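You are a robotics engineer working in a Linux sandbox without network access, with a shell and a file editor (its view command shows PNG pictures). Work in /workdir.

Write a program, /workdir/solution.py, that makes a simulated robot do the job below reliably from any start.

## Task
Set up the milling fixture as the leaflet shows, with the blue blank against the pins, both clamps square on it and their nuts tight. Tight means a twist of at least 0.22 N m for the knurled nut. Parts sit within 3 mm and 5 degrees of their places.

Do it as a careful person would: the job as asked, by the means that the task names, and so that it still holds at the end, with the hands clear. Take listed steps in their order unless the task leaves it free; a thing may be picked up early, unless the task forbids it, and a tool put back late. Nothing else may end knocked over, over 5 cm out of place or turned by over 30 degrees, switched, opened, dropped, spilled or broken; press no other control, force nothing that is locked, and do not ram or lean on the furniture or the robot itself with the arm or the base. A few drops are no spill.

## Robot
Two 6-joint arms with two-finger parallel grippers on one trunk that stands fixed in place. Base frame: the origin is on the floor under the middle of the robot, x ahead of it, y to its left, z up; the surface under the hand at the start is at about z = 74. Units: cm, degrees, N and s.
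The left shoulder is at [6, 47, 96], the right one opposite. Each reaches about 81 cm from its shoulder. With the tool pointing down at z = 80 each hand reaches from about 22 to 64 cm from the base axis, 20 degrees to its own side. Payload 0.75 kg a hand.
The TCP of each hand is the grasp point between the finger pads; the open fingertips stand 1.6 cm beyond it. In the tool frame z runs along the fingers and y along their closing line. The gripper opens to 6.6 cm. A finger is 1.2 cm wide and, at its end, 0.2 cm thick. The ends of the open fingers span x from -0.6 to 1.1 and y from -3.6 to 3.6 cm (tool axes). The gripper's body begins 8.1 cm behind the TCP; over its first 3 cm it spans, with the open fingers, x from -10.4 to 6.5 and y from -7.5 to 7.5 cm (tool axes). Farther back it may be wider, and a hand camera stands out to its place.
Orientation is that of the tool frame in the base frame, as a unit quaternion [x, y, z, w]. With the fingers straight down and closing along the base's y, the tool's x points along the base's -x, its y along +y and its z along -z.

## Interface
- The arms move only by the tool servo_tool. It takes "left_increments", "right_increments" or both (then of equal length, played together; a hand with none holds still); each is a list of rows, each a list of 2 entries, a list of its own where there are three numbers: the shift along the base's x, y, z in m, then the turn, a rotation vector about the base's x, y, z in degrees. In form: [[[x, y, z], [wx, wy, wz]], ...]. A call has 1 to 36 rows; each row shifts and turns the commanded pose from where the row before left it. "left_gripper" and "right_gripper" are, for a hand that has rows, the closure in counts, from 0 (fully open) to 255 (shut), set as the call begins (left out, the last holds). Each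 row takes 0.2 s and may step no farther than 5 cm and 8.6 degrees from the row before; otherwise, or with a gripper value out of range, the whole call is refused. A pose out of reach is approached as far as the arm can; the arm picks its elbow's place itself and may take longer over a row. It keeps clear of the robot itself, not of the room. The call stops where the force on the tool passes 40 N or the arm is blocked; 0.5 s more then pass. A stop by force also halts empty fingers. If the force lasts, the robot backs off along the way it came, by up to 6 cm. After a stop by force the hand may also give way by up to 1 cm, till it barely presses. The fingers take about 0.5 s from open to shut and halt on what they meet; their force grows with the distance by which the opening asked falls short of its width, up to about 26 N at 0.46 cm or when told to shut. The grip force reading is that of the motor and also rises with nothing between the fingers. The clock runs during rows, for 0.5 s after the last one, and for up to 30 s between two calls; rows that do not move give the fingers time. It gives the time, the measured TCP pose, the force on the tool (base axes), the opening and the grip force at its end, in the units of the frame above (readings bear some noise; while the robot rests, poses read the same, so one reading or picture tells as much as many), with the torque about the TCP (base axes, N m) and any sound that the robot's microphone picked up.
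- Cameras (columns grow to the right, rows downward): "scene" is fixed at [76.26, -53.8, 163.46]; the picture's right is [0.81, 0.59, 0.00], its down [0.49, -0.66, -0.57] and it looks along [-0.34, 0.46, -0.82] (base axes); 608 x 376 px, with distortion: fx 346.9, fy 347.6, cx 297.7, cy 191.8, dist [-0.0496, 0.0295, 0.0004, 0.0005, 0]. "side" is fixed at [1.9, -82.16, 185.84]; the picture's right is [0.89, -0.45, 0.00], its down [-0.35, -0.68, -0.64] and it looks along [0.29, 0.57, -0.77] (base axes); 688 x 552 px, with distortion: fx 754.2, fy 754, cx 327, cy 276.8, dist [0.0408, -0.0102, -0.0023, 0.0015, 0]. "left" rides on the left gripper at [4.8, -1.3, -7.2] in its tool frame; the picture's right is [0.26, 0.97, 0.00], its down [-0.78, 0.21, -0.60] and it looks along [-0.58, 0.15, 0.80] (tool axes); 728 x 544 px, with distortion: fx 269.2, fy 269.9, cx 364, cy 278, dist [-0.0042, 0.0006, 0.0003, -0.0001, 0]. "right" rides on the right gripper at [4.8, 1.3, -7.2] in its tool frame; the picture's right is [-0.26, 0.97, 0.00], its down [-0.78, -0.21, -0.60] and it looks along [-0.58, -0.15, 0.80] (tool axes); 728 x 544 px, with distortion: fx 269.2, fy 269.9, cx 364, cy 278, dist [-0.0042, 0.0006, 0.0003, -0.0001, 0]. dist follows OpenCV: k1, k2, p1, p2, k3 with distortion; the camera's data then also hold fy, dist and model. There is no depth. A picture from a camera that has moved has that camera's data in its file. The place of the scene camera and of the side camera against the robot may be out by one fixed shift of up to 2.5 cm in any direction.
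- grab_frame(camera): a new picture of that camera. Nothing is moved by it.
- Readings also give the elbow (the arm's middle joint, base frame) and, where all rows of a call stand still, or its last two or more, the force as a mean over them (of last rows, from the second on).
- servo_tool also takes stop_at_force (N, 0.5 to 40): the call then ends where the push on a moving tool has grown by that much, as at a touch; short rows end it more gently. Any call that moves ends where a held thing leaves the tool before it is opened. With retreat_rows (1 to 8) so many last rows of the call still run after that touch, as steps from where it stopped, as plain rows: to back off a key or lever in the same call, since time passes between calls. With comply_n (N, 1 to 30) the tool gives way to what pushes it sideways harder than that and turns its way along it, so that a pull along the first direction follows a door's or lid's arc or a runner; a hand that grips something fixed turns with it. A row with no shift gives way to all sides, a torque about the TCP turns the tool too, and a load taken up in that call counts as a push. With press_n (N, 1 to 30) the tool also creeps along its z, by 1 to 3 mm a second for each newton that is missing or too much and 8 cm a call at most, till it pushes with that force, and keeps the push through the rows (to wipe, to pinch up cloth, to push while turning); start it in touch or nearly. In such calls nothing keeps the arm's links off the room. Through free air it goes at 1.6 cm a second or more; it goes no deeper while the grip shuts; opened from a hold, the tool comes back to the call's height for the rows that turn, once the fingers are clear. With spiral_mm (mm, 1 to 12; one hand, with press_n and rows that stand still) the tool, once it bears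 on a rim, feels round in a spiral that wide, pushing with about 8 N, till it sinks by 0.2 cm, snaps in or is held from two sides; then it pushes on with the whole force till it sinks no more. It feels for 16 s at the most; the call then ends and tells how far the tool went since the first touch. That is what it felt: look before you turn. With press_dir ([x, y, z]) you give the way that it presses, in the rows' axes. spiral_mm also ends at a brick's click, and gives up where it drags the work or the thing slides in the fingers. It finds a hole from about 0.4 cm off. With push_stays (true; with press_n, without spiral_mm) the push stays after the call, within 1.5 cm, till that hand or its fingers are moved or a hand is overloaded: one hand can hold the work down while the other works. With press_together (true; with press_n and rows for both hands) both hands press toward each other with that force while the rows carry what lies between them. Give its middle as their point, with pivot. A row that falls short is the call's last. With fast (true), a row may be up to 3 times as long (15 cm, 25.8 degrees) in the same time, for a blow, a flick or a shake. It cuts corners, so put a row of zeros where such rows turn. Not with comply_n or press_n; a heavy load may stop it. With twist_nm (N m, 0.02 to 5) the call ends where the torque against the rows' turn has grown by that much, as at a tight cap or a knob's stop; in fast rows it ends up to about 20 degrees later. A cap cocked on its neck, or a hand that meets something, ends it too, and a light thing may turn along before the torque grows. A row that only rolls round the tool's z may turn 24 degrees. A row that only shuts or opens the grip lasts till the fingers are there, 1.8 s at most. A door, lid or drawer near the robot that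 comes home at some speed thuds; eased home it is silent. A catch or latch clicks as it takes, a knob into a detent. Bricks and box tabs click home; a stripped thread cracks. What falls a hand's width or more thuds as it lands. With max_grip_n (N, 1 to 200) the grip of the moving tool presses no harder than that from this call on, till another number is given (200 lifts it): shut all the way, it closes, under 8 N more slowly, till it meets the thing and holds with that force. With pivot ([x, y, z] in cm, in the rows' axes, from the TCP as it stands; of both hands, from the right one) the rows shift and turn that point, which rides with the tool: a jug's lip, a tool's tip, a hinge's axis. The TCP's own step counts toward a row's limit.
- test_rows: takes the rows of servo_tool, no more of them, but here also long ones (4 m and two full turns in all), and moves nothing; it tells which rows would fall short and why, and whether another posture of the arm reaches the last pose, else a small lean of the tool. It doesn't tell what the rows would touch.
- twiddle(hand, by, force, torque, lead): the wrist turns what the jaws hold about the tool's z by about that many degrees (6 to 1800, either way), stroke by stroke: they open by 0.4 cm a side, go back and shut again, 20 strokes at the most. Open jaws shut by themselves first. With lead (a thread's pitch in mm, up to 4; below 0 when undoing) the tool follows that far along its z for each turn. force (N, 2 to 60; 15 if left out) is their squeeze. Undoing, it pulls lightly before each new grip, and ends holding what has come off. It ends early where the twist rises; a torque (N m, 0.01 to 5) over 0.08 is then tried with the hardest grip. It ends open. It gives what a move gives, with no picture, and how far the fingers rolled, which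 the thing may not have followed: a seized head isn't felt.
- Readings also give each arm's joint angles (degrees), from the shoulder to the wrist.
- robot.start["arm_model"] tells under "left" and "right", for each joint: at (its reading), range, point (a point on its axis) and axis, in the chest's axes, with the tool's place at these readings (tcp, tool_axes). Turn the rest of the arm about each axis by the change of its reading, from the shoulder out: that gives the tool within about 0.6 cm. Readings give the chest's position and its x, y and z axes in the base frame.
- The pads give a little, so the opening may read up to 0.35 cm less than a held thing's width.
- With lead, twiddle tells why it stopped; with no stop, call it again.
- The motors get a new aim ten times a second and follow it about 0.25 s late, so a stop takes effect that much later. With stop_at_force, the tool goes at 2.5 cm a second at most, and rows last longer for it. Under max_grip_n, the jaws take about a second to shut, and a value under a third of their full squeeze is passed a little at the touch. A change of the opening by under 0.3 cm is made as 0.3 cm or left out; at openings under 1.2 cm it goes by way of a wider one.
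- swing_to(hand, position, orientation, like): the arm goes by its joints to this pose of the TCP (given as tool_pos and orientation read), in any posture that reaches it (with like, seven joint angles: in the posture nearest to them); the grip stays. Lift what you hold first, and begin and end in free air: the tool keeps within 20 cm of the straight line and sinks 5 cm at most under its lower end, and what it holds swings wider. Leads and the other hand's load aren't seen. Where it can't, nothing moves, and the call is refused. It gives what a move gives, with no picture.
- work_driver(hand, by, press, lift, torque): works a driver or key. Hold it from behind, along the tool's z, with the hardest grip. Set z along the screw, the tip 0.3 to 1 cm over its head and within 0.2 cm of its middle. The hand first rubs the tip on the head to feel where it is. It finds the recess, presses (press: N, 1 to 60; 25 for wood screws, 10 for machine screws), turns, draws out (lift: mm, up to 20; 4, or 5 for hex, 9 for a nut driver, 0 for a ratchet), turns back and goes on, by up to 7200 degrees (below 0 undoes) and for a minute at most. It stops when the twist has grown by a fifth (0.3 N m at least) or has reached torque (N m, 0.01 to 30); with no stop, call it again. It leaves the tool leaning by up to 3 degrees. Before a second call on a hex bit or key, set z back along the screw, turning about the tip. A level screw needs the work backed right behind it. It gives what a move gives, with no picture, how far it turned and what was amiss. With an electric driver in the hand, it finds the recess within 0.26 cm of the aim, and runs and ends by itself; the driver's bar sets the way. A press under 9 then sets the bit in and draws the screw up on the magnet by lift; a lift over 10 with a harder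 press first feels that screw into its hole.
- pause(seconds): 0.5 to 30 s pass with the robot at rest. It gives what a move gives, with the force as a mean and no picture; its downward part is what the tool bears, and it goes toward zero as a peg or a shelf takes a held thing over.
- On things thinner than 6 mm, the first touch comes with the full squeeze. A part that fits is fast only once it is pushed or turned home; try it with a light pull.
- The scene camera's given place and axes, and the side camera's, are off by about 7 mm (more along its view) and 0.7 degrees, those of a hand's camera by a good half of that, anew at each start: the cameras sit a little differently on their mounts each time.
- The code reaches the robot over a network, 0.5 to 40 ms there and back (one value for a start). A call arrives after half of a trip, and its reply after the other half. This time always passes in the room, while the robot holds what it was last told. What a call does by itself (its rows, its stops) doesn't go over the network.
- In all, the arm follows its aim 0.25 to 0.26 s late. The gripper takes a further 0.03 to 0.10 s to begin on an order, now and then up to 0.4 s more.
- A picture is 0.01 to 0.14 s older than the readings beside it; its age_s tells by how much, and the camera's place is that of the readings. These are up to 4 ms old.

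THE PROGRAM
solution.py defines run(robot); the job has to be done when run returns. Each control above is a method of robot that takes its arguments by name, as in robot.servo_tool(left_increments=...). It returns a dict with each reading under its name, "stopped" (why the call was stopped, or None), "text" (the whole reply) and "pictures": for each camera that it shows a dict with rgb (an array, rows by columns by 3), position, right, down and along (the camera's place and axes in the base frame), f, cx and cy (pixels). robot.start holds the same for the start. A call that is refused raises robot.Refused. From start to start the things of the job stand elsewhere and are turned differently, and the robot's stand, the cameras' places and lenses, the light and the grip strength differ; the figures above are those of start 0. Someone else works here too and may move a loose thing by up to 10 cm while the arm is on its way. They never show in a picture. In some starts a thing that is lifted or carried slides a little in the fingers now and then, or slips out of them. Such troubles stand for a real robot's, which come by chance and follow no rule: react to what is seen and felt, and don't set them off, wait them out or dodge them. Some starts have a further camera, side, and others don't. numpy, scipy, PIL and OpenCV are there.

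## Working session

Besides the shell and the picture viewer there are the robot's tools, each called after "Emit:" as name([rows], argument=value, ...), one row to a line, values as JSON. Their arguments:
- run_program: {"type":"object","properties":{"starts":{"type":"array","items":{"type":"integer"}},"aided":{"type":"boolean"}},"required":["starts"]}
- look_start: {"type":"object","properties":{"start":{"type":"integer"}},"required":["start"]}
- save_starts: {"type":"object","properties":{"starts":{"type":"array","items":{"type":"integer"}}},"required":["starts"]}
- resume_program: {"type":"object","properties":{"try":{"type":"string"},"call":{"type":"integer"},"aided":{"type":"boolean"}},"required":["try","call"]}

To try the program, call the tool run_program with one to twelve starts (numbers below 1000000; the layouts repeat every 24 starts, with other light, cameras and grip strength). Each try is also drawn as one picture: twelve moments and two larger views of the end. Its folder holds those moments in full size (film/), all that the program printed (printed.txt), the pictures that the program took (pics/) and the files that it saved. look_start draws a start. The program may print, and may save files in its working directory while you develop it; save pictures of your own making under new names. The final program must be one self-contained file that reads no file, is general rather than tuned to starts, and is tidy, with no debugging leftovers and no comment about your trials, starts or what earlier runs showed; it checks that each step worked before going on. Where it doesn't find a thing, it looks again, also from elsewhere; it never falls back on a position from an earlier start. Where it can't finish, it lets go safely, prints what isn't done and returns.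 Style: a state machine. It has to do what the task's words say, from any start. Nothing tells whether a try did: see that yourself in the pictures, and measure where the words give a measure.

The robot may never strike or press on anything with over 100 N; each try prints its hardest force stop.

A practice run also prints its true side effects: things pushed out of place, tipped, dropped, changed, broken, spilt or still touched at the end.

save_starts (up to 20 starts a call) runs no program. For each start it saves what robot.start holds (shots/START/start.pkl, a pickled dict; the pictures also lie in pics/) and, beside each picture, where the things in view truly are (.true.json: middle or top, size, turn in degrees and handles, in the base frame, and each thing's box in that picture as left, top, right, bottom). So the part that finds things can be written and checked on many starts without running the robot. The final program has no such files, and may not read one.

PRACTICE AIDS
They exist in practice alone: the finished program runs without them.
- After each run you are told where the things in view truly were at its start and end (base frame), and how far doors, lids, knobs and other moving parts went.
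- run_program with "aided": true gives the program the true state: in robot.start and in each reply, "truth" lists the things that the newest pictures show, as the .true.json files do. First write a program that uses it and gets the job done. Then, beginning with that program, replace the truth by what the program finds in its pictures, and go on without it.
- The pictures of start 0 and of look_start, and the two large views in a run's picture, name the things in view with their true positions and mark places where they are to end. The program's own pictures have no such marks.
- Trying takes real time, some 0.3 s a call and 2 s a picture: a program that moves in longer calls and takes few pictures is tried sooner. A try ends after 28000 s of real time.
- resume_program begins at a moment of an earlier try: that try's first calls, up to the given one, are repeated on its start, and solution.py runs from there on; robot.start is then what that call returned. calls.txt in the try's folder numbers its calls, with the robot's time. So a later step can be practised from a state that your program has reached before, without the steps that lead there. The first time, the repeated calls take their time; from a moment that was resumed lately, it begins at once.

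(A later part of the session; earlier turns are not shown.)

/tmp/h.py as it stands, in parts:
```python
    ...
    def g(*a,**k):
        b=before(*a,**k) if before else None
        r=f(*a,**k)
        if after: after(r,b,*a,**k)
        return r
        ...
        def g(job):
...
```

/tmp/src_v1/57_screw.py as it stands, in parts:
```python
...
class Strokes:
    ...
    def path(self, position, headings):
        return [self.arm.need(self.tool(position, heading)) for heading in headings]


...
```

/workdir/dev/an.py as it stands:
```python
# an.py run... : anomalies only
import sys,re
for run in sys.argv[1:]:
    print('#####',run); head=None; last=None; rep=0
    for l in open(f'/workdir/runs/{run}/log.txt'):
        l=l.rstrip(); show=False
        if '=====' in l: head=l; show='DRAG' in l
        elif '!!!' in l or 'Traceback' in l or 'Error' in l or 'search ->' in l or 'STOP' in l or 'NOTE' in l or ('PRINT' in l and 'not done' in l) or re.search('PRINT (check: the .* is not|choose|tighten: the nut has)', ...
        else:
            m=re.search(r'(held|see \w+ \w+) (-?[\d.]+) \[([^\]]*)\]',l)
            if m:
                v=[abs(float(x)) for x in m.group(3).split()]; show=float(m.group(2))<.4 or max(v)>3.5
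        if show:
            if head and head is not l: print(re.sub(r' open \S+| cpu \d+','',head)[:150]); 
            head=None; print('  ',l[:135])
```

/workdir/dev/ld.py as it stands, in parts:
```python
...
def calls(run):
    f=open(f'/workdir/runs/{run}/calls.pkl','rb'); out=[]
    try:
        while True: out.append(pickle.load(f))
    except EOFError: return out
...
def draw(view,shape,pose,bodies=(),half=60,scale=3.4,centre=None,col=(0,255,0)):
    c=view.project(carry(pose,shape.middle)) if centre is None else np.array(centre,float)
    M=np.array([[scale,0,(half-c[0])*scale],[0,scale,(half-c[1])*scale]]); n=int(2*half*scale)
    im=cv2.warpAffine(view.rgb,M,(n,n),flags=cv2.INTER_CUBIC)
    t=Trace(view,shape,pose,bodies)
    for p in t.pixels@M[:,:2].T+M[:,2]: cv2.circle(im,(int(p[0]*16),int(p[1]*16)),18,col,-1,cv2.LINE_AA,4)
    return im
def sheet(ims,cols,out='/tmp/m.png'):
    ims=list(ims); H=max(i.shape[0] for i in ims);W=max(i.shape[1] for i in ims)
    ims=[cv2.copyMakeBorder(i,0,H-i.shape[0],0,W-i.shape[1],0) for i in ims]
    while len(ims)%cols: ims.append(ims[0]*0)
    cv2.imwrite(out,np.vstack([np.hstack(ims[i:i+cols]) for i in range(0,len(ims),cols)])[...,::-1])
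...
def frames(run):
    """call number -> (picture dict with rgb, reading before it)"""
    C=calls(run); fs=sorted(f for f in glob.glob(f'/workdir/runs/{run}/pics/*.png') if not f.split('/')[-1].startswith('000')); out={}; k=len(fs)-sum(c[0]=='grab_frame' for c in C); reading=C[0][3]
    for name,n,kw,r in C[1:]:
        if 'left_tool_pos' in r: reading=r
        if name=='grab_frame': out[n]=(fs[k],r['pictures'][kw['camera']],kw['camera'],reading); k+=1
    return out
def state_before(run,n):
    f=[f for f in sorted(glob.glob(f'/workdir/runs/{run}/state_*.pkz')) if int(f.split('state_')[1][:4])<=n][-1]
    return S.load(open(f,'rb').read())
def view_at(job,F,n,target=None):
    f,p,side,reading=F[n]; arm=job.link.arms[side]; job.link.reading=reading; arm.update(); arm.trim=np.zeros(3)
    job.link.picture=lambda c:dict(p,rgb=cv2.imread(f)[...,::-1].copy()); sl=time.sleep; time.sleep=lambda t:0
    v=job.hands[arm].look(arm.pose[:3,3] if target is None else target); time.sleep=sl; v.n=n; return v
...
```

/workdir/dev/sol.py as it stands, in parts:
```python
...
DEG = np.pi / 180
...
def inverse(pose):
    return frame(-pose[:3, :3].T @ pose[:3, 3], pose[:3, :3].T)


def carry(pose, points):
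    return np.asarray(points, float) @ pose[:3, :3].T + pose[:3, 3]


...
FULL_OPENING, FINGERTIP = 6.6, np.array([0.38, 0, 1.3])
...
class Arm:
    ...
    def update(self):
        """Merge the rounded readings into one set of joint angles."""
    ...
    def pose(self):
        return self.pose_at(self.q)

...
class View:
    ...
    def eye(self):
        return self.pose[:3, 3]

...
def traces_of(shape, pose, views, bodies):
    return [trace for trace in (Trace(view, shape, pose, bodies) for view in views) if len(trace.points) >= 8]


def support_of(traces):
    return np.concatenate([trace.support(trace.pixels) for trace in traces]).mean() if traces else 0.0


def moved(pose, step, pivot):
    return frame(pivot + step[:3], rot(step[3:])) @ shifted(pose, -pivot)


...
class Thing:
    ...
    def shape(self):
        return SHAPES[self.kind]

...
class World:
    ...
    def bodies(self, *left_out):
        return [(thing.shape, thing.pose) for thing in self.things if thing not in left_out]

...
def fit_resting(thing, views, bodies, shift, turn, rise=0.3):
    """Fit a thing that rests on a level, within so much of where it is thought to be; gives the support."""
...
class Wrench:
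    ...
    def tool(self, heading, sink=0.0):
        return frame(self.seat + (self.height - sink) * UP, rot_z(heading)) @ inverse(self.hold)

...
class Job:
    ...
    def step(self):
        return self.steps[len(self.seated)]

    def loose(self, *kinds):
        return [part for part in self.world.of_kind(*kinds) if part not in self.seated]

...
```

Emit:
run_program(starts=[44,45,46,47,48,49,50,51])

```text
start 44: the program ran to its end; ended at 1069 s after 638 calls; force stops 0; side effects: none; picture: runs/030_start44/film.png
truly, at the start (base frame, cm): rest button middle [48.1, 11.2, 74.7], turned -75.0 degrees; rest button middle [32.0, 26.8, 75.3], turned -164.0 degrees; rest button middle [61.6, -17.3, 75.3], turned 88.0 degrees; locating pin middle [49.3, 27.3, 75.8], turned 9.0 degrees; locating pin middle [38.2, 11.5, 76.6], turned -75.0 degrees; locating pin middle [28.8, 4.5, 74.7], turned 106.0 degrees; heel post middle [53.4, -10.0, 75.9], turned 102.0 degrees; heel post middle [28.1, -14.8, 75.9], turned 119.0 degrees; blued blank middle [65.2, -41.9, 74.6], turned -123.0 degrees; strap clamp middle [59.2, -25.8, 74.6], turned 146.0 degrees; thick washer middle [28.2, -38.2, 75.9], turned -107.0 degrees; strap clamp middle [41.0, -37.4, 74.6], turned -71.0 degrees; thick washer middle [26.5, -43.9, 75.9], turned -107.0 degrees; knurled nut middle [50.3, -52.0, 74.8], turned -87.0 degrees; knurled nut middle [42.2, -43.9, 74.8], turned 9.0 degrees; pin stand middle [38.2, 11.5, 75.1], turned -75.0 degrees
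truly, at the end (base frame, cm): rest button middle [39.0, -19.0, 76.3], turned 165.0 degrees; rest button middle [37.0, -15.0, 76.3], turned 106.0 degrees; rest button middle [39.0, -11.0, 76.3], turned 83.0 degrees; locating pin middle [35.0, -9.0, 76.8], turned 45.0 degrees; locating pin middle [37.0, -7.0, 76.8], turned -56.0 degrees; locating pin middle [35.0, -21.0, 76.8], turned -14.0 degrees; heel post middle [45.0, -11.0, 76.9], turned 86.0 degrees; heel post middle [45.0, -19.0, 76.9], turned 104.0 degrees; blued blank middle [37.8, -15.2, 78.2], turned -91.0 degrees; strap clamp middle [42.1, -11.0, 79.4], turned -90.0 degrees; thick washer middle [41.0, -11.1, 80.2], turned -138.0 degrees; strap clamp middle [42.1, -19.0, 79.4], turned -90.0 degrees; thick washer middle [41.0, -19.1, 80.2], turned -122.0 degrees; knurled nut middle [41.0, -19.0, 81.2], turned -77.0 degrees; knurled nut middle [41.0, -11.0, 81.2], turned 5.0 degrees; washer board middle [27.3, -41.1, 75.0], turned -107.0 degrees

start 45: the program ran to its end; ended at 1036 s after 648 calls; force stops 0; side effects: none; picture: runs/030_start45/film.png
truly, at the start (base frame, cm): rest button middle [30.5, 12.6, 75.3], turned 33.0 degrees; rest button middle [47.0, 48.5, 75.3], turned 118.0 degrees; rest button middle [58.9, 16.6, 75.3], turned -30.0 degrees; locating pin middle [34.3, 24.9, 75.8], turned -78.0 degrees; locating pin middle [28.5, 27.7, 75.8], turned -32.0 degrees; locating pin middle [53.9, 25.6, 75.8], turned 54.0 degrees; heel post middle [65.4, 25.3, 75.9], turned 43.0 degrees; heel post middle [61.0, 3.9, 75.9], turned 175.0 degrees; blued blank middle [67.1, -20.7, 74.6], turned 173.0 degrees; strap clamp middle [54.0, -9.8, 74.6], turned -19.0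 degrees; thick washer middle [35.1, -15.8, 75.9], turned -115.0 degrees; strap clamp middle [45.6, -12.4, 74.6], turned 65.0 degrees; thick washer middle [32.5, -21.2, 75.9], turned -115.0 degrees; knurled nut middle [44.8, -22.7, 74.8], turned 82.0 degrees; knurled nut middle [38.0, -29.2, 74.8], turned 165.0 degrees; washer board middle [33.8, -18.5, 75.0], turned -115.0 degrees
truly, at the end (base frame, cm): rest button middle [44.0, 14.0, 76.3], turned 75.0 degrees; rest button middle [44.0, 6.0, 76.3], turned 105.0 degrees; rest button middle [42.0, 10.0, 76.3], turned -29.0 degrees; locating pin middle [42.0, 18.0, 76.8], turned -75.0 degrees; locating pin middle [40.0, 16.0, 76.8], turned -94.0 degrees; locating pin middle [40.0, 4.0, 76.8], turned 16.0 degrees; heel post middle [50.0, 6.0, 76.9], turned 58.0 degrees; heel post middle [50.0, 14.0, 76.9], turned 137.0 degrees; blued blank middle [42.6, 9.8, 78.2], turned -90.0 degrees; strap clamp middle [47.2, 14.0, 79.4], turned -90.0 degrees; thick washer middle [46.0, 13.9, 80.2], turned -55.0 degrees; strap clamp middle [47.2, 5.9, 79.4], turned -90.0 degrees; thick washer middle [46.0, 5.9, 80.2], turned 155.0 degrees; knurled nut middle [46.0, 14.0, 81.2], turned 2.0 degrees; knurled nut middle [46.0, 6.0, 81.2], turned 90.0 degrees; pin stand middle [44.0, 37.0, 75.1], turned -90.0 degrees

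start 46: the program ran to its end; ended at 1335 s after 1043 calls; force stops 2, the hardest at 40 N; side effects: none; picture: runs/030_start46/film.png
truly, at the start (base frame, cm): rest button middle [39.4, 2.0, 74.7], turned -86.0 degrees; rest button middle [37.6, 7.2, 75.3], turned 176.0 degrees; rest button middle [36.1, 20.4, 75.3], turned -157.0 degrees; locating pin middle [60.2, 24.7, 75.8], turned 47.0 degrees; locating pin middle [59.1, 16.0, 75.8], turned -155.0 degrees; locating pin middle [43.2, 17.1, 75.8], turned 17.0 degrees; heel post middle [52.0, 15.6, 75.9], turned -139.0 degrees; heel post middle [40.0, 14.6, 75.9], turned -1.0 degrees; blued blank middle [66.5, -28.8, 74.6], turned -88.0 degrees; strap clamp middle [51.8, -16.4, 74.6], turned 83.0 degrees; thick washer middle [39.5, -15.3, 75.9], turned -117.0 degrees; strap clamp middle [63.4, -16.0, 74.6], turned -103.0 degrees; thick washer middle [36.7, -20.7, 75.9], turned -117.0 degrees; knurled nut middle [56.8, -44.1, 74.8], turned 134.0 degrees; knurled nut middle [51.5, -22.9, 74.8], turned -171.0 degrees; washer board middle [38.1, -18.0, 75.0], turned -117.0 degrees
truly, at the end (base frame, cm): rest button middle [49.0, 4.0, 76.3], turned -159.0 degrees; rest button middle [47.0, 0.0, 76.3], turned -104.0 degrees; locating pin middle [45.0, -6.0, 76.8], turned 31.0 degrees; locating pin middle [45.0, 6.0, 76.8], turned -121.0 degrees; locating pin middle [47.0, 8.0, 76.8], turned 20.0 degrees; heel post middle [55.0, 4.0, 76.9], turned -139.0 degrees; heel post middle [55.0, -4.0, 76.9], turned 15.0 degrees; blued blank middle [47.8, -0.1, 78.2], turned -90.0 degrees; strap clamp middle [52.1, 4.0, 79.4], turned -90.0 degrees; thick washer middle [51.0, 4.0, 80.2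], turned -88.0 degrees; strap clamp middle [52.2, -3.9, 79.4], turned -90.0 degrees; thick washer middle [51.0, -4.1, 80.2], turned -103.0 degrees; knurled nut middle [32.9, 0.7, 74.8], turned 125.0 degrees; knurled nut middle [51.0, 4.0, 81.9], turned 78.0 degrees; pin stand middle [49.0, 27.0, 75.1], turned -90.0 degrees; washer board middle [38.1, -18.1, 75.0], turned -117.0 degrees
not done: a nut is not in its place

start 47: the program ran to its end; ended at 1424 s after 958 calls; force stops 0; side effects: none; picture: runs/030_start47/film.png
truly, at the start (base frame, cm): rest button middle [42.7, 36.2, 75.3], turned 44.0 degrees; rest button middle [43.0, 13.1, 75.3], turned -77.0 degrees; rest button middle [39.7, 25.6, 75.3], turned -116.0 degrees; locating pin middle [56.8, 40.7, 76.6], turned -98.0 degrees; locating pin middle [56.1, 36.3, 76.6], turned -98.0 degrees; locating pin middle [42.4, 19.0, 75.8], turned -135.0 degrees; heel post middle [68.9, 19.9, 75.9], turned 68.0 degrees; heel post middle [68.8, 14.5, 75.9], turned 104.0 degrees; blued blank middle [73.7, -23.6, 74.6], turned -81.0 degrees; strap clamp middle [60.7, -11.9, 74.6], turned 121.0 degrees; thick washer middle [49.2, -21.8, 75.9], turned -96.0 degrees; strap clamp middle [45.3, -12.5, 74.6], turned -94.0 degrees; thick washer middle [48.5, -27.8, 75.9], turned -96.0 degrees; knurled nut middle [39.9, -34.6, 74.8], turned 119.0 degrees; knurled nut middle [57.7, -22.7, 74.8], turned 120.0 degrees; washer board middle [48.9, -24.8, 75.0], turned -96.0 degrees
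truly, at the end (base frame, cm): rest button middle [54.0, 1.0, 76.3], turned -37.0 degrees; rest button middle [54.0, 9.0, 76.3], turned -75.0 degrees; rest button middle [52.0, 5.0, 76.3], turned -170.0 degrees; locating pin middle [50.0, -1.0, 76.8], turned -165.0 degrees; locating pin middle [50.0, 11.0, 76.8], turned -75.0 degrees; locating pin middle [52.0, 13.0, 76.8], turned -135.0 degrees; heel post middle [60.0, 1.0, 76.9], turned 161.0 degrees; heel post middle [60.0, 9.0, 76.9], turned 58.0 degrees; blued blank middle [52.6, 4.8, 78.2], turned -90.0 degrees; strap clamp middle [57.1, 9.0, 79.4], turned -89.0 degrees; thick washer middle [55.9, 9.0, 80.2], turned -149.0 degrees; strap clamp middle [57.3, 1.0, 79.4], turned -90.0 degrees; thick washer middle [56.0, 0.9, 80.2], turned -150.0 degrees; knurled nut middle [56.0, 1.0, 81.2], turned 29.0 degrees; knurled nut middle [56.0, 9.0, 81.2], turned 110.0 degrees; pin stand middle [56.0, 36.4, 75.1], turned -98.0 degrees

start 48: the program ran to its end; ended at 984 s after 601 calls; force stops 0; side effects: none; picture: runs/030_start48/film.png
truly, at the start (base frame, cm): rest button middle [33.8, 24.9, 75.3], turned 109.0 degrees; rest button middle [44.2, 5.4, 75.3], turned -99.0 degrees; rest button middle [30.9, -4.8, 75.3], turned -134.0 degrees; locating pin middle [48.7, 27.2, 75.8], turned 154.0 degrees; locating pin middle [30.6, 9.5, 75.8], turned 146.0 degrees; locating pin middle [33.1, 14.4, 75.8], turned 162.0 degrees; heel post middle [56.3, -9.9, 75.9], turned 8.0 degrees; heel post middle [31.3, 1.6, 75.9], turned 142.0 degrees; blued blank middle [68.9, -28.2, 74.6], turned 173.0 degrees; strap clamp middle [55.8, -29.5, 74.6], turned 166.0 degrees; thick washer middle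 [29.6, -23.8, 75.9], turned -94.0 degrees; strap clamp middle [47.1, -34.1, 74.6], turned 88.0 degrees; thick washer middle [29.2, -29.8, 75.9], turned -94.0 degrees; knurled nut middle [37.1, -31.9, 74.8], turned -145.0 degrees; knurled nut middle [47.6, -48.0, 74.8], turned -4.0 degrees; pin stand middle [44.0, 17.0, 75.1], turned -90.0 degrees
truly, at the end (base frame, cm): rest button middle [44.0, -14.0, 76.3], turned -152.0 degrees; rest button middle [42.0, -10.0, 76.3], turned -152.0 degrees; locating pin middle [40.0, -16.0, 76.8], turned 46.0 degrees; locating pin middle [42.0, -2.0, 76.8], turned 135.0 degrees; locating pin middle [40.0, -4.0, 76.8], turned 104.0 degrees; heel post middle [50.0, -6.0, 76.9], turned -17.0 degrees; heel post middle [50.0, -14.0, 76.9], turned 105.0 degrees; blued blank middle [42.8, -10.2, 78.2], turned 89.0 degrees; strap clamp middle [47.1, -6.0, 79.4], turned -89.0 degrees; thick washer middle [46.0, -6.1, 80.2], turned -138.0 degrees; strap clamp middle [47.2, -14.0, 79.4], turned -89.0 degrees; thick washer middle [46.0, -14.1, 80.2], turned -124.0 degrees; knurled nut middle [46.0, -6.0, 81.2], turned 149.0 degrees; knurled nut middle [46.0, -14.0, 81.2], turned -24.0 degrees; washer board middle [29.4, -26.8, 75.0], turned -94.0 degrees; pin stand middle [44.0, 17.0, 75.1], turned -90.0 degrees

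start 49: the program ran to its end; ended at 1691 s after 1114 calls; force stops 0; side effects: none; picture: runs/030_start49/film.png
truly, at the start (base frame, cm): rest button middle [47.6, 15.6, 75.3], turned -57.0 degrees; rest button middle [43.9, 4.2, 75.3], turned -64.0 degrees; rest button middle [43.9, -3.4, 75.3], turned 7.0 degrees; locating pin middle [43.9, 35.9, 75.8], turned 137.0 degrees; locating pin middle [40.6, 17.8, 75.8], turned 178.0 degrees; locating pin middle [52.4, 16.6, 75.8], turned 46.0 degrees; heel post middle [65.0, 26.0, 75.9], turned -45.0 degrees; heel post middle [68.1, 13.8, 75.9], turned 102.0 degrees; blued blank middle [70.3, -40.3, 74.6], turned 76.0 degrees; strap clamp middle [54.8, -16.2, 74.6], turned 75.0 degrees; thick washer middle [44.9, -24.1, 75.9], turned -86.0 degrees; strap clamp middle [59.1, -30.9, 74.6], turned -13.0 degrees; thick washer middle [45.3, -30.1, 75.9], turned -86.0 degrees; knurled nut middle [45.2, -42.2, 74.8], turned 112.0 degrees; knurled nut middle [51.7, -33.0, 74.8], turned -16.0 degrees; washer board middle [45.1, -27.1, 75.0], turned -86.0 degrees
truly, at the end (base frame, cm): rest button middle [54.0, -4.0, 76.3], turned -105.0 degrees; rest button middle [54.0, 4.0, 76.3], turned -45.0 degrees; rest button middle [52.0, 0.0, 76.3], turned 19.0 degrees; locating pin middle [50.0, -6.0, 76.8], turned 45.0 degrees; locating pin middle [50.0, 6.0, 76.8], turned -168.0 degrees; locating pin middle [52.0, 8.0, 76.8], turned 45.0 degrees; heel post middle [60.0, -4.0, 76.9], turned 14.0 degrees; heel post middle [60.0, 4.0, 76.9], turned 76.0 degrees; blued blank middle [52.8, -0.2, 78.2], turned 90.0 degrees; strap clamp middle [57.1, 4.0, 79.4], turned -89.0 degrees; thick washer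 middle [56.0, 3.9, 80.2], turned -130.0 degrees; strap clamp middle [57.1, -4.1, 79.4], turned -89.0 degrees; thick washer middle [56.0, -4.1, 80.2], turned -176.0 degrees; knurled nut middle [56.0, -4.0, 81.2], turned 44.0 degrees; knurled nut middle [56.0, 4.0, 81.2], turned -105.0 degrees; washer board middle [45.1, -27.1, 75.0], turned -86.0 degrees

start 50: the program ran to its end; ended at 1036 s after 640 calls; force stops 0; side effects: none; picture: runs/030_start50/film.png
truly, at the start (base frame, cm): rest button middle [51.8, 26.4, 75.3], turned 14.0 degrees; rest button middle [33.8, 17.1, 75.3], turned -41.0 degrees; rest button middle [32.7, 52.6, 75.3], turned 5.0 degrees; locating pin middle [30.2, 37.1, 75.8], turned -133.0 degrees; locating pin middle [29.5, 16.1, 75.8], turned 169.0 degrees; locating pin middle [28.7, 23.1, 75.8], turned 28.0 degrees; heel post middle [56.6, 20.7, 75.9], turned 119.0 degrees; heel post middle [26.9, 26.9, 75.9], turned -66.0 degrees; blued blank middle [62.0, -2.4, 74.6], turned -97.0 degrees; strap clamp middle [46.7, -8.7, 74.6], turned 19.0 degrees; thick washer middle [30.6, -15.8, 75.9], turned -56.0 degrees; strap clamp middle [54.6, -19.6, 74.6], turned -9.0 degrees; thick washer middle [33.9, -20.8, 75.9], turned -56.0 degrees; knurled nut middle [43.9, -31.4, 74.8], turned -166.0 degrees; knurled nut middle [60.5, -24.0, 74.8], turned -79.0 degrees; washer board middle [32.3, -18.3, 75.0], turned -56.0 degrees
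truly, at the end (base frame, cm): rest button middle [42.0, 10.0, 76.3], turned -3.0 degrees; rest button middle [44.0, 6.0, 76.3], turned -26.0 degrees; locating pin middle [40.0, 4.0, 76.8], turned -165.0 degrees; locating pin middle [42.0, 18.0, 76.8], turned -178.0 degrees; locating pin middle [40.0, 16.0, 76.8], turned -34.0 degrees; heel post middle [50.0, 14.0, 76.9], turned 119.0 degrees; heel post middle [50.0, 6.0, 76.9], turned -128.0 degrees; blued blank middle [42.6, 9.7, 78.2], turned -90.0 degrees; strap clamp middle [47.1, 14.0, 79.4], turned -90.0 degrees; thick washer middle [46.0, 13.9, 80.2], turned 4.0 degrees; strap clamp middle [47.2, 6.0, 79.4], turned -89.0 degrees; thick washer middle [46.0, 5.9, 80.2], turned -160.0 degrees; knurled nut middle [46.0, 6.0, 81.2], turned 127.0 degrees; knurled nut middle [46.0, 14.0, 81.2], turned -126.0 degrees; pin stand middle [44.0, 37.0, 75.1], turned -90.0 degrees; washer board middle [32.2, -18.3, 75.0], turned -57.0 degrees

start 51: the program ran to its end; ended at 726 s after 338 calls; force stops 0; side effects: none; picture: runs/030_start51/film.png
truly, at the start (base frame, cm): rest button middle [54.5, 31.4, 75.3], turned -118.0 degrees; rest button middle [28.9, 3.8, 75.3], turned -70.0 degrees; rest button middle [32.6, 12.1, 75.3], turned 59.0 degrees; locating pin middle [53.6, 44.8, 75.8], turned 129.0 degrees; locating pin middle [41.5, 38.0, 76.6], turned -105.0 degrees; locating pin middle [29.9, 37.1, 74.7], turned -106.0 degrees; heel post middle [31.6, 23.8, 75.9], turned -135.0 degrees; heel post middle [56.0, 21.1, 75.9], turned -37.0 degrees; blued blank middle [59.9, -21.4, 74.6], turned -162.0 degrees; strap clamp middle [50.9, -7.6, 74.6], turned -86.0 degrees; thick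 washer middle [35.5, -17.6, 75.9], turned -104.0 degrees; strap clamp middle [45.0, -14.1, 74.6], turned -111.0 degrees; thick washer middle [34.1, -23.5, 75.9], turned -104.0 degrees; knurled nut middle [46.2, -24.9, 74.8], turned 75.0 degrees; knurled nut middle [42.6, -34.6, 74.8], turned -151.0 degrees; washer board middle [34.8, -20.5, 75.0], turned -104.0 degrees
truly, at the end (base frame, cm): rest button middle [44.2, 6.3, 77.0], turned 136.0 degrees; rest button middle [42.0, 10.0, 76.3], turned -53.0 degrees; rest button middle [44.0, 14.0, 76.3], turned 91.0 degrees; locating pin middle [53.6, 44.8, 75.8], turned 129.0 degrees; locating pin middle [41.5, 38.0, 76.6], turned -105.0 degrees; locating pin middle [29.9, 37.1, 74.7], turned -106.0 degrees; heel post middle [31.6, 23.8, 75.9], turned -135.0 degrees; heel post middle [56.0, 21.1, 75.9], turned -37.0 degrees; blued blank middle [59.9, -21.4, 74.6], turned -162.0 degrees; strap clamp middle [50.9, -7.6, 74.6], turned -86.0 degrees; thick washer middle [35.5, -17.6, 75.9], turned -104.0 degrees; strap clamp middle [45.0, -14.1, 74.6], turned -111.0 degrees; thick washer middle [34.1, -23.5, 75.9], turned -104.0 degrees; knurled nut middle [46.2, -24.9, 74.8], turned 75.0 degrees; knurled nut middle [42.6, -34.6, 74.8], turned -151.0 degrees; pin stand middle [41.5, 38.0, 75.1], turned -105.0 degrees
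not done: a button is not in its place
```

```bash
cd /workdir; python3 dev/an.py 030_start51 030_start44 030_start45 030_start48 030_start50 | cut -c1-150 | head -120
```

```text
##### 030_start51
[97 166] ===== 2 button [54.74 31.22 75.38] left cost 1.0 pick [55.11 31.12 77.11] h-15 l0 drop [44.52  5.75 78.43] h-15 l0 
   [106 180]  held 0.46 [ 1.4  0.  -3.6] [-0.1 -7.8 -0. ] trim [-0.4 -0.2 -0.1] w 1.23
   [117 192]  held 0.33 [ 0.8  0.  -1.7] [-0.1 -0.6 -0. ] trim [-0.2  0.2 -0.1] w 1.23 [0.33]
   [122 210]  held 0.13 [-0. -0. -0.] [0. 0. 0.] trim [-0.1 -0.   0. ] w 1.23 [0.12]
   [122 210] !!! TROUBLE place the button is not seen between the fingers
   [125 212]  held 0.24 [-0.  -0.1  5.2] [ 0.  -2.5 -0. ] trim [-0.2  0.2 -0. ] w 1.23 [0.26]
   [127 218]  held 0.23 [0.2 0.  2. ] [0.  7.7 0. ] trim [-0.4  0.4 -0.3] w 1.23 [0.33]
   [131 223]  held 0.25 [-0.3  0.   0.1] [ 0.  -1.4  0. ] trim [-0.3  0.5 -0.3] w 1.23 [0.35]
   [135 226]  see PLACED1 button 0.17 [-0.3  0.2  7.5] 0.0
   [141 237]  see PLACED3 button 0.03 [-0.2 -0.   4.2] 0.0
   [141 237]  see PLACED3 button 0.17 [ 1.6 -0.2 11.5] 0.4
   [141 237] PRINT check: the button is not where it was put
   [187 295]  NOTE on top plate [] cpu 40
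   [193 334]  NOTE on top stand [] cpu 20
   [193 334] !!! TROUBLE search no button is to be seen
   [235 415]  NOTE on top plate [] cpu 42
   [241 454]  NOTE on top stand [] cpu 23
   [241 454] !!! TROUBLE search no button is to be seen
   [283 535]  NOTE on top plate [] cpu 44
   [289 574]  NOTE on top stand [] cpu 22
   [289 574] !!! TROUBLE search no button is to be seen
   [331 654]  NOTE on top plate [] cpu 42
   [337 694]  NOTE on top stand [] cpu 22
   [337 694] !!! TROUBLE search no button is to be seen
   [337 694] PRINT not done: a button is not in its place
   [337 694] PRINT not done: a pin is not in its place
   [337 694] PRINT not done: a pin is not in its place
   [337 694] PRINT not done: a pin is not in its place
   [337 694] PRINT not done: a post is not in its place
   [337 694] PRINT not done: a post is not in its place
   [337 694] PRINT not done: a blank is not in its place
   [337 694] PRINT not done: a clamp is not in its place
   [337 694] PRINT not done: a clamp is not in its place
   [337 694] PRINT not done: a washer is not in its place
   [337 694] PRINT not done: a washer is not in its place
   [337 694] PRINT not done: a nut is not in its place
   [337 694] PRINT not done: a nut is not in its place
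##### 030_start44
[140 231] ===== 3 pin [38.41 11.63 76.67] left cost 1.7 pick [38.42 11.59 78.38] h-75 l18 drop [37.12 -6.87 78.99] h-60 l18 
   [148 248]  held 0.37 [ 0.6  0.2 -0.6] [ 0.  -0.1  0. ] trim [ 0.  -0.2 -0.3] w 1.24 [0.37]
[157 255] ===== 4 pin [49.56 27.51 75.88] left cost 1.5 pick [49.5  27.73 77.64] h-75 l30 drop [34.9  -8.71 79.03] h-30 l30 
   [164 271]  held 0.45 [3.7 0.4 4.8] [-0.2  0.3  0.2] trim [ 0.6 -0.4 -0. ] w 1.24
[231 372] ===== 8 blank [ 65.25 -41.79  74.64] right cost 0.3 pick [ 65.25 -41.78  76.05] h57 l18 drop [ 37.68 -15.03  79.64] h90 l18 
   [245 393]  NOTE pushed home [ 2.7  3.1 -0.3]
   [254 406] !!! TROUBLE check the blank does not sit in its place
[256 408] ===== 8 blank [ 37.91 -15.    78.23] right cost 0.1 pick [ 37.91 -14.62  79.43] h89 l0 drop [ 37.68 -14.65  79.43] h90 l0 
   [271 427]  NOTE pushed home [ 2.6  0.5 -0.1]
   [280 439] !!! TROUBLE check the blank does not sit in its place
[282 442] ===== 8 blank [ 37.92 -15.    78.23] right cost 0.1 pick [ 37.93 -14.62  79.43] h89 l0 drop [ 37.68 -14.65  79.43] h90 l0 
   [294 459]  NOTE pushed home [ 2.3  1.3 -0.4]
[297 461] ===== 9 clamp [ 59.24 -25.65  74.64] right cost 0.4 pick [ 59.23 -25.66  75.98] h56 l10 drop [ 42.31 -10.84  80.76] h180 l10 
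   [302 470] !!! TROUBLE pick stopped in row 4 (right hand): the held thing left the tool; the commanded pose is now the measured one
   [311 481] search -> CHOOSE [ 40.08 -14.84  76.43] [('clamp', 41.1, -37.2, 74.6), ('clamp', 59.3, -25.6, 74.6)]
[371 570] ===== 13 nut [ 42.22 -43.75  74.86] right cost 0.0 pick [ 42.6  -43.75  76.09] h-0 l0 drop [ 41.36 -10.57  82.98] h45 l0 
   [387 592]  see PLACED1 nut 0.62 [-0.   0.1  7.8] 0.0
   [392 603]  see PLACED1 nut 0.68 [-0.   0.1  7.6] 0.0
   [399 624]  see PLACED1 nut 0.70 [0.  0.2 6.5] 0.0
   [407 646]  see PLACED1 nut 0.71 [0.  0.2 5.6] 0.0
   [416 670]  see PLACED1 nut 0.67 [0.  0.2 4.3] 0.0
   [424 692]  see PLACED1 nut 0.69 [0.  0.1 3.6] 0.0
   [496 811]  NOTE pulled up 0.48 [ 41.3  -10.54  82.51] h52 l-0 arc 307.5
[499 814] ===== 14 nut [ 50.28 -51.85  74.87] right cost 0.0 pick [ 50.66 -51.85  76.09] h-0 l0 drop [ 41.34 -18.57  82.98] h45 l0 
   [515 837]  see PLACED1 nut 0.64 [-0.   0.2  8.4] 0.0
   [520 848]  see PLACED1 nut 0.66 [0.  0.1 7.4] 0.0
   [528 869]  see PLACED1 nut 0.69 [0.  0.1 6.5] 0.0
   [535 892]  see PLACED1 nut 0.68 [0.  0.1 5.4] 0.0
   [542 913]  see PLACED1 nut 0.72 [-0.   0.1  4.3] 0.0
   [628 1054]  NOTE pulled up 0.48 [ 41.34 -18.59  82.51] h46 l0 arc 307.5
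##### 030_start45
[66 88] ===== 0 button [30.58 12.87 75.41] left cost 1.0 pick [30.77 12.55 77.14] h-60 l0 drop [44.42 14.35 78.47] h-14 l0 
   [75 118]  held 0.39 [-1.3  0.1  0.3] [ 0.1  3.3 -0. ] trim [-0.1 -0.4  0.1] w 1.24 [0.38]
[234 329] ===== 8 blank [29.07 14.   74.59] left cost 0.1 pick [29.07 13.62 75.79] h-90 l0 drop [42.7   9.85 79.42] h-89 l0 
   [247 354]  NOTE pushed home [-0.8  1.4  2.1]
[349 512] ===== 13 nut [ 45.2  -22.26  74.86] right cost 2.4 pick [ 45.35 -22.79  76.27] h105 l45 drop [45.79 13.99 83.16] h61 l45 
   [366 538]  see PLACED1 nut 0.53 [ 0.  -0.   7.6] 0.0
   [372 551]  see PLACED1 nut 0.56 [-0.2 -0.1  7.6] 0.0
   [379 572]  see PLACED1 nut 0.59 [-0.1 -0.1  5.9] 0.0
   [386 593]  see PLACED1 nut 0.59 [-0.2 -0.1  5.2] 0.0
   [395 616]  see PLACED1 nut 0.64 [-0.2 -0.1  4.2] 0.0
   [416 665]  see PLACED1 nut 0.39 [-0.1  0.1  1.9] 0.0
   [451 715]  see PLACED1 nut 0.39 [-0.1  0.1  0.4] 0.0
   [500 769]  NOTE pulled up 0.43 [46.42 14.24 82.51] h-33 l0 arc 307.5
[503 771] ===== 14 nut [ 38.51 -28.73  74.88] right cost 0.6 pick [ 38.51 -28.96  76.35] h90 l30 drop [46.03  6.27 83.22] h61 l30 
   [521 798]  see PLACED1 nut 0.56 [-0.  -0.1  7.1] 0.0
   [527 812]  see PLACED1 nut 0.64 [-0.2 -0.1  8.3] 0.0
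   [534 833]  see PLACED1 nut 0.64 [-0.2 -0.1  7.2] 0.0
   [542 855]  see PLACED1 nut 0.63 [-0.2 -0.   6.1] 0.0
   [550 877]  see PLACED1 nut 0.64 [-0.2 -0.   5. ] 0.0
   [559 899]  see PLACED1 nut 0.63 [-0.2 -0.1  3.8] 0.0
   [638 1020]  NOTE pulled up 0.45 [46.5   6.18 82.57] h-39 l0 arc 307.5
##### 030_start48
[108 166] ===== 2 button [33.55 24.81 75.26] left cost 4.9 pick [33.16 24.42 77.18] h45 l45 drop [ 43.32 -13.66  78.57] h-45 l45 
   [111 179]  see PICK button 0.04 [ 3.1 -3.3 -0.5] 0.0 trim [0. 0. 0.]
   [117 192] search -> CHOOSE [ 44.71 -10.06  76.34] [('button', 39.3, 30.2, 74.7)]
[157 266] ===== 4 pin [32.85 14.37 75.82] right cost 0.7 pick [32.76 14.05 77.57] h75 l35 drop [39.4  -4.13 78.93] h15 l35 
   [169 285]  held 0.38 [-0.3  0.  -0.3] [ 0.1 -3.7 -0.1] trim [ 0.6 -0.4 -0.4] w 1.24 [0.38]
[212 350] ===== 7 post [31.06  1.54 75.96] right cost 0.0 pick [31.25  1.87 77.38] h60 l0 drop [ 50.04 -13.88  78.69] h30 l0 
   [221 364]  held 0.18 [ 1.9  0.1 15.7] [-0.2  5.2  0. ] trim [ 0.1 -0.2  0.3] w 1.24 [0.52]
[230 372] ===== 8 blank [ 68.63 -28.33  74.53] right cost 2.5 pick [ 68.47 -28.31  75.97] h-7 l25 drop [ 42.31 -10.09  79.58] h-90 l25 
   [245 394]  NOTE pushed home [ 1.1  0.4 -0.7]
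[312 486] ===== 13 nut [ 36.79 -31.98  74.79] right cost 0.1 pick [ 37.16 -31.88  76.02] h15 l0 drop [46.1  -6.06 82.89] h-0 l0 
   [327 508]  see PLACED1 nut 0.72 [0.  0.  7.7] 0.0
   [332 520]  see PLACED1 nut 0.62 [0.  0.1 7.2] 0.0
   [339 541]  see PLACED1 nut 0.65 [0.  0.1 6.2] 0.0
   [346 562]  see PLACED1 nut 0.63 [0.  0.2 5. ] 0.0
   [355 584]  see PLACED1 nut 0.71 [-0.   0.2  4.2] 0.0
   [444 724]  NOTE pulled up 0.48 [45.95 -5.82 82.39] h52 l-0 arc 307.5
[447 727] ===== 14 nut [ 47.29 -48.1   74.71] right cost 0.0 pick [ 47.67 -48.1   75.93] h-0 l0 drop [ 46.04 -13.87  82.89] h30 l0 
   [462 749]  see PLACED1 nut 0.58 [0.  0.1 7.5] 0.0
   [467 760]  see PLACED1 nut 0.62 [0.  0.  7.1] 0.0
   [474 780]  see PLACED1 nut 0.68 [0.  0.1 6.3] 0.0
   [483 802]  see PLACED1 nut 0.67 [-0.   0.   5.1] 0.0
   [492 824]  see PLACED1 nut 0.65 [-0.   0.   4.2] 0.0
   [591 970]  NOTE pulled up 0.51 [ 45.99 -13.79  82.5 ] h47 l-0 arc 307.5
##### 030_start50
[66 86] ===== 0 button [34.45 17.23 75.38] left cost 1.0 pick [34.72 16.96 77.11] h-45 l0 drop [45.05 14.03 78.43] h-15 l0 
   [73 115]  held 0.36 [-0.1 -0.1 -0.8] [-0.   1.7  0. ] trim [-0.1  0.  -0.2] w 1.24 [0.31]
   [197 278] ===== DRAG blank [62.68 -2.27 74.57] right 2.75 [61.84 -8.48 76.99] h35 l32 [-5.99 -0.34  0.  ]
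   [210 305] search -> CHOOSE [45.68 10.12 76.38] [('blank', 59.0, -3.3, 74.5)]
```

```bash
cd /workdir; python3 - <<'EOF'
p='dev/an.py'; s=open(p).read()
s=s.replace("show=float(m.group(2))<.4 or max(v)>3.5","show=float(m.group(2))<.35 or (max(v)>3.5 and 'PLACED1 nut' not in l)")
s=s.replace("or ('PRINT' in l and 'not done' in l) ","").replace("or 'NOTE' in l","or ('NOTE' in l and 'pushed home' not in l and 'pulled up' not in l)")
open(p,'w').write(s)
EOF
awk -F'[][ ]' '$2>=97 && $2<=141' runs/030_start51/log.txt | cut -c1-170; cat dev/sheet.py; python3 dev/sheet.py 030_start51 97 141 5
```

```text
[97 166]  see PLACED1 button 0.63 [-0.1 -0.1  0.4] 0.0
[97 166] ===== 2 button [54.74 31.22 75.38] left cost 1.0 open 2.8/2.5 pick [55.11 31.12 77.11] h-15 l0 drop [44.52  5.75 78.43] h-15 l0  cpu 1
[99 171]  see PICK button 0.81 [-0.2  0.3 -1.4] 0.0 trim [0. 0. 0.]
[103 175]  took [-0.1  0.4 -1.5] w 1.23
[106 180]  held 0.46 [ 1.4  0.  -3.6] [-0.1 -7.8 -0. ] trim [-0.4 -0.2 -0.1] w 1.23 
[109 185]  aligned [-0.6  1.6 -0.7] [0.3 0.2 0. ] F [-1.3 -0.2 -1.4]
[110 187]  brought [ 1.1 -0.9  6.8] [-0.2 -0.2 -0. ] F [-7.4  7.5  9.7]
[112 187]  held 0.40 [ 0.4  0.  -0.8] [-0.1 -0.7 -0. ] trim [-0.3  0.  -0.2] w 1.23 [0.4]
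[114 190]  aligned [-0.7 -0.1 -1. ] [-0.   0.3  0. ] F [ 8.7 -7.6 -1.7]
[115 191]  brought [ 1.7 -0.7  7.4] [-0.2 -0.1 -0. ] F [-4.8  5.3 11.3]
[117 192]  held 0.33 [ 0.8  0.  -1.7] [-0.1 -0.6 -0. ] trim [-0.2  0.2 -0.1] w 1.23 [0.33]
[119 194]  aligned [ 0.9  0.2 -1. ] [0. 0. 0.] F [ 1.2 -1.   1.1]
[120 195]  brought [ 2.2 -0.2  8.4] [-0.3 -0.1 -0. ] F [ 1.1 -0.4 13. ]
[121 210]  press [ 0.8  4.8 -5.9] stopped in row 2 (left hand): it sank and bears again, or is
[122 210]  held 0.13 [-0. -0. -0.] [0. 0. 0.] trim [-0.1 -0.   0. ] w 1.23 [0.12]
[122 210] !!! TROUBLE place the button is not seen between the fingers
[122 210] PRINT place: the button is not seen between the fingers
[125 212]  held 0.24 [-0.  -0.1  5.2] [ 0.  -2.5 -0. ] trim [-0.2  0.2 -0. ] w 1.23 [0.26]
[125 212] recover -> PLACE
[127 218]  held 0.23 [0.2 0.  2. ] [0.  7.7 0. ] trim [-0.4  0.4 -0.3] w 1.23 [0.33]
[129 221]  aligned [ 0.6 -0.4  0.5] [-0.  -0.2  0. ] F [ 5.9 -7.1 -2.3]
[130 223]  brought [-0.6 -0.1 -0.9] [-0.  0. -0.] F [ 1.1 -1.3  1.2]
[131 223]  held 0.25 [-0.3  0.   0.1] [ 0.  -1.4  0. ] trim [-0.3  0.5 -0.3] w 1.23 [0.35]
[132 224]  brought [ 0.9 -0.6  1. ] [-0.1 -0.2 -0. ] F [-5.1  6.2  0.5]
[132 224]  entered [ 0.9 -0.6  4.5] [-0.1 -0.2 -0. ] F [-5.1  6.2  0.5]
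[135 226]  see PLACED1 button 0.17 [-0.3  0.2  7.5] 0.0
[141 237]  see PLACED3 button 0.03 [-0.2 -0.   4.2] 0.0
[141 237]  see PLACED3 button 0.17 [ 1.6 -0.2 11.5] 0.4
[141 237] PRINT check: the button is not where it was put
[141 237] check -> SEARCH
import sys,glob,cv2,numpy as np
# sheet.py run first_call last_call [cols] [scale]
run,a,b=sys.argv[1],int(sys.argv[2]),int(sys.argv[3]); cols=int(sys.argv[4]) if len(sys.argv)>4 else 6; sc=float(sys.argv[5]) if len(sys.argv)>5 else 4/cols
fs=[f for f in sorted(glob.glob(f'/workdir/runs/{run}/dbg_*.jpg')) if a<=int(f.split('dbg_')[1][:4])<=b]
ims=[cv2.resize(cv2.imread(f),(int(406*sc),int(406*sc)),interpolation=cv2.INTER_AREA) for f in fs]
while len(ims)%cols: ims.append(ims[0]*0)
cv2.imwrite('/tmp/m.png',np.vstack([np.hstack(ims[i:i+cols]) for i in range(0,len(ims),cols)])); print(len(fs))
14
```

View /tmp/m.png

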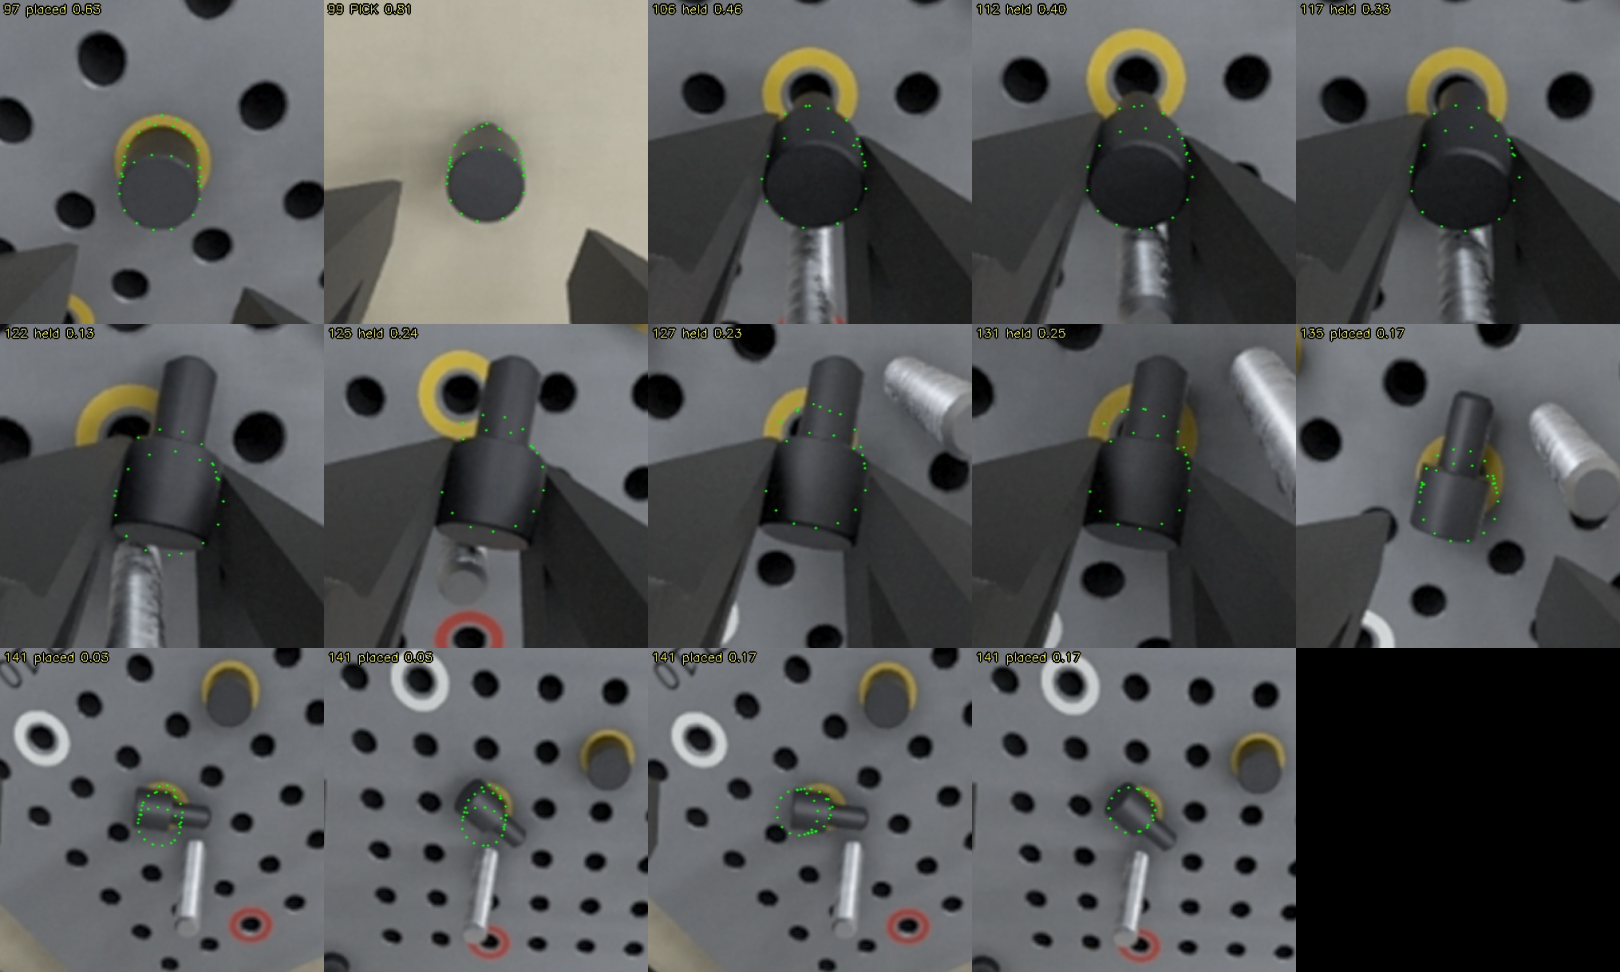

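```bash
cd /workdir; cat > dev/t39.py <<'EOF'
import sys; sys.path.insert(0,'/workdir/dev')
from ld import *
run='030_start51'; job=state_before(run,98); F=frames(run); W=job.world; C={c[1]:c for c in calls(run)}
arm=job.link.arms['left']; part=[p for p in job.loose('button')][0]
v=view_at(job,F,99,part.middle); s=fit_resting(part,[v],W.bodies(part),.9,.25); print(s,part.pose[:3,3])
job.link.reading=C[103][3]; arm.update(); g=inverse(arm.pose)@part.pose; g[1,3]-=carry(g,part.shape.middle)[1]; print(g)
ims=[]
for n in (106,112,117):
    v=view_at(job,F,n,job.step[1].pose[:3,3]); B=W.bodies(part)
    ims.append(np.uint8(255*(draw(v,part.shape,v.tool@g,half=50,scale=5)/255)**.6))
    if n==106:
        pinch=carry(v.tool,FINGERTIP); ax=np.kron(np.eye(2),v.tool[:3,:3].T)
        for dz in np.arange(-.5,.51,.1):
            print(f'{dz:.1f}',np.array([max(support_of(traces_of(part.shape,moved(v.tool@g,dz*ax[2]+dx*ax[0]+a*DEG*ax[4],pinch),[v],B)) for dx in np.arange(-.3,.31,.03)) for a in range(-12,13,2)]))
sheet(ims,3)
EOF
python3 dev/t39.py
```

```text
0.8096557841318925 [54.73 31.25 73.87]
[[-0.97  0.26 -0.    0.39]
 [ 0.26  0.97 -0.    0.  ]
 [ 0.   -0.   -1.    3.25]
 [ 0.    0.    0.    1.  ]]
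-0.5 [0.44 0.43 0.42 0.36 0.29 0.31 0.28 0.29 0.34 0.4  0.37 0.4  0.36]
-0.4 [0.43 0.46 0.47 0.43 0.35 0.33 0.34 0.31 0.32 0.36 0.36 0.42 0.41]
-0.3 [0.37 0.42 0.44 0.42 0.35 0.35 0.34 0.29 0.29 0.33 0.36 0.42 0.42]
-0.2 [0.34 0.39 0.42 0.41 0.35 0.33 0.34 0.33 0.31 0.32 0.37 0.43 0.44]
-0.1 [0.28 0.33 0.36 0.37 0.34 0.31 0.36 0.37 0.36 0.34 0.37 0.41 0.44]
-0.0 [0.24 0.26 0.3  0.32 0.3  0.26 0.3  0.36 0.37 0.31 0.35 0.38 0.4 ]
0.1 [0.22 0.22 0.22 0.25 0.27 0.27 0.27 0.35 0.38 0.28 0.3  0.36 0.4 ]
0.2 [0.21 0.21 0.22 0.25 0.26 0.27 0.28 0.33 0.37 0.28 0.31 0.35 0.39]
0.3 [0.22 0.23 0.24 0.25 0.25 0.23 0.25 0.3  0.34 0.29 0.3  0.33 0.36]
0.4 [0.17 0.17 0.19 0.22 0.19 0.21 0.24 0.32 0.34 0.27 0.3  0.34 0.37]
0.5 [0.16 0.17 0.19 0.23 0.21 0.2  0.27 0.31 0.32 0.26 0.3  0.32 0.34]
```

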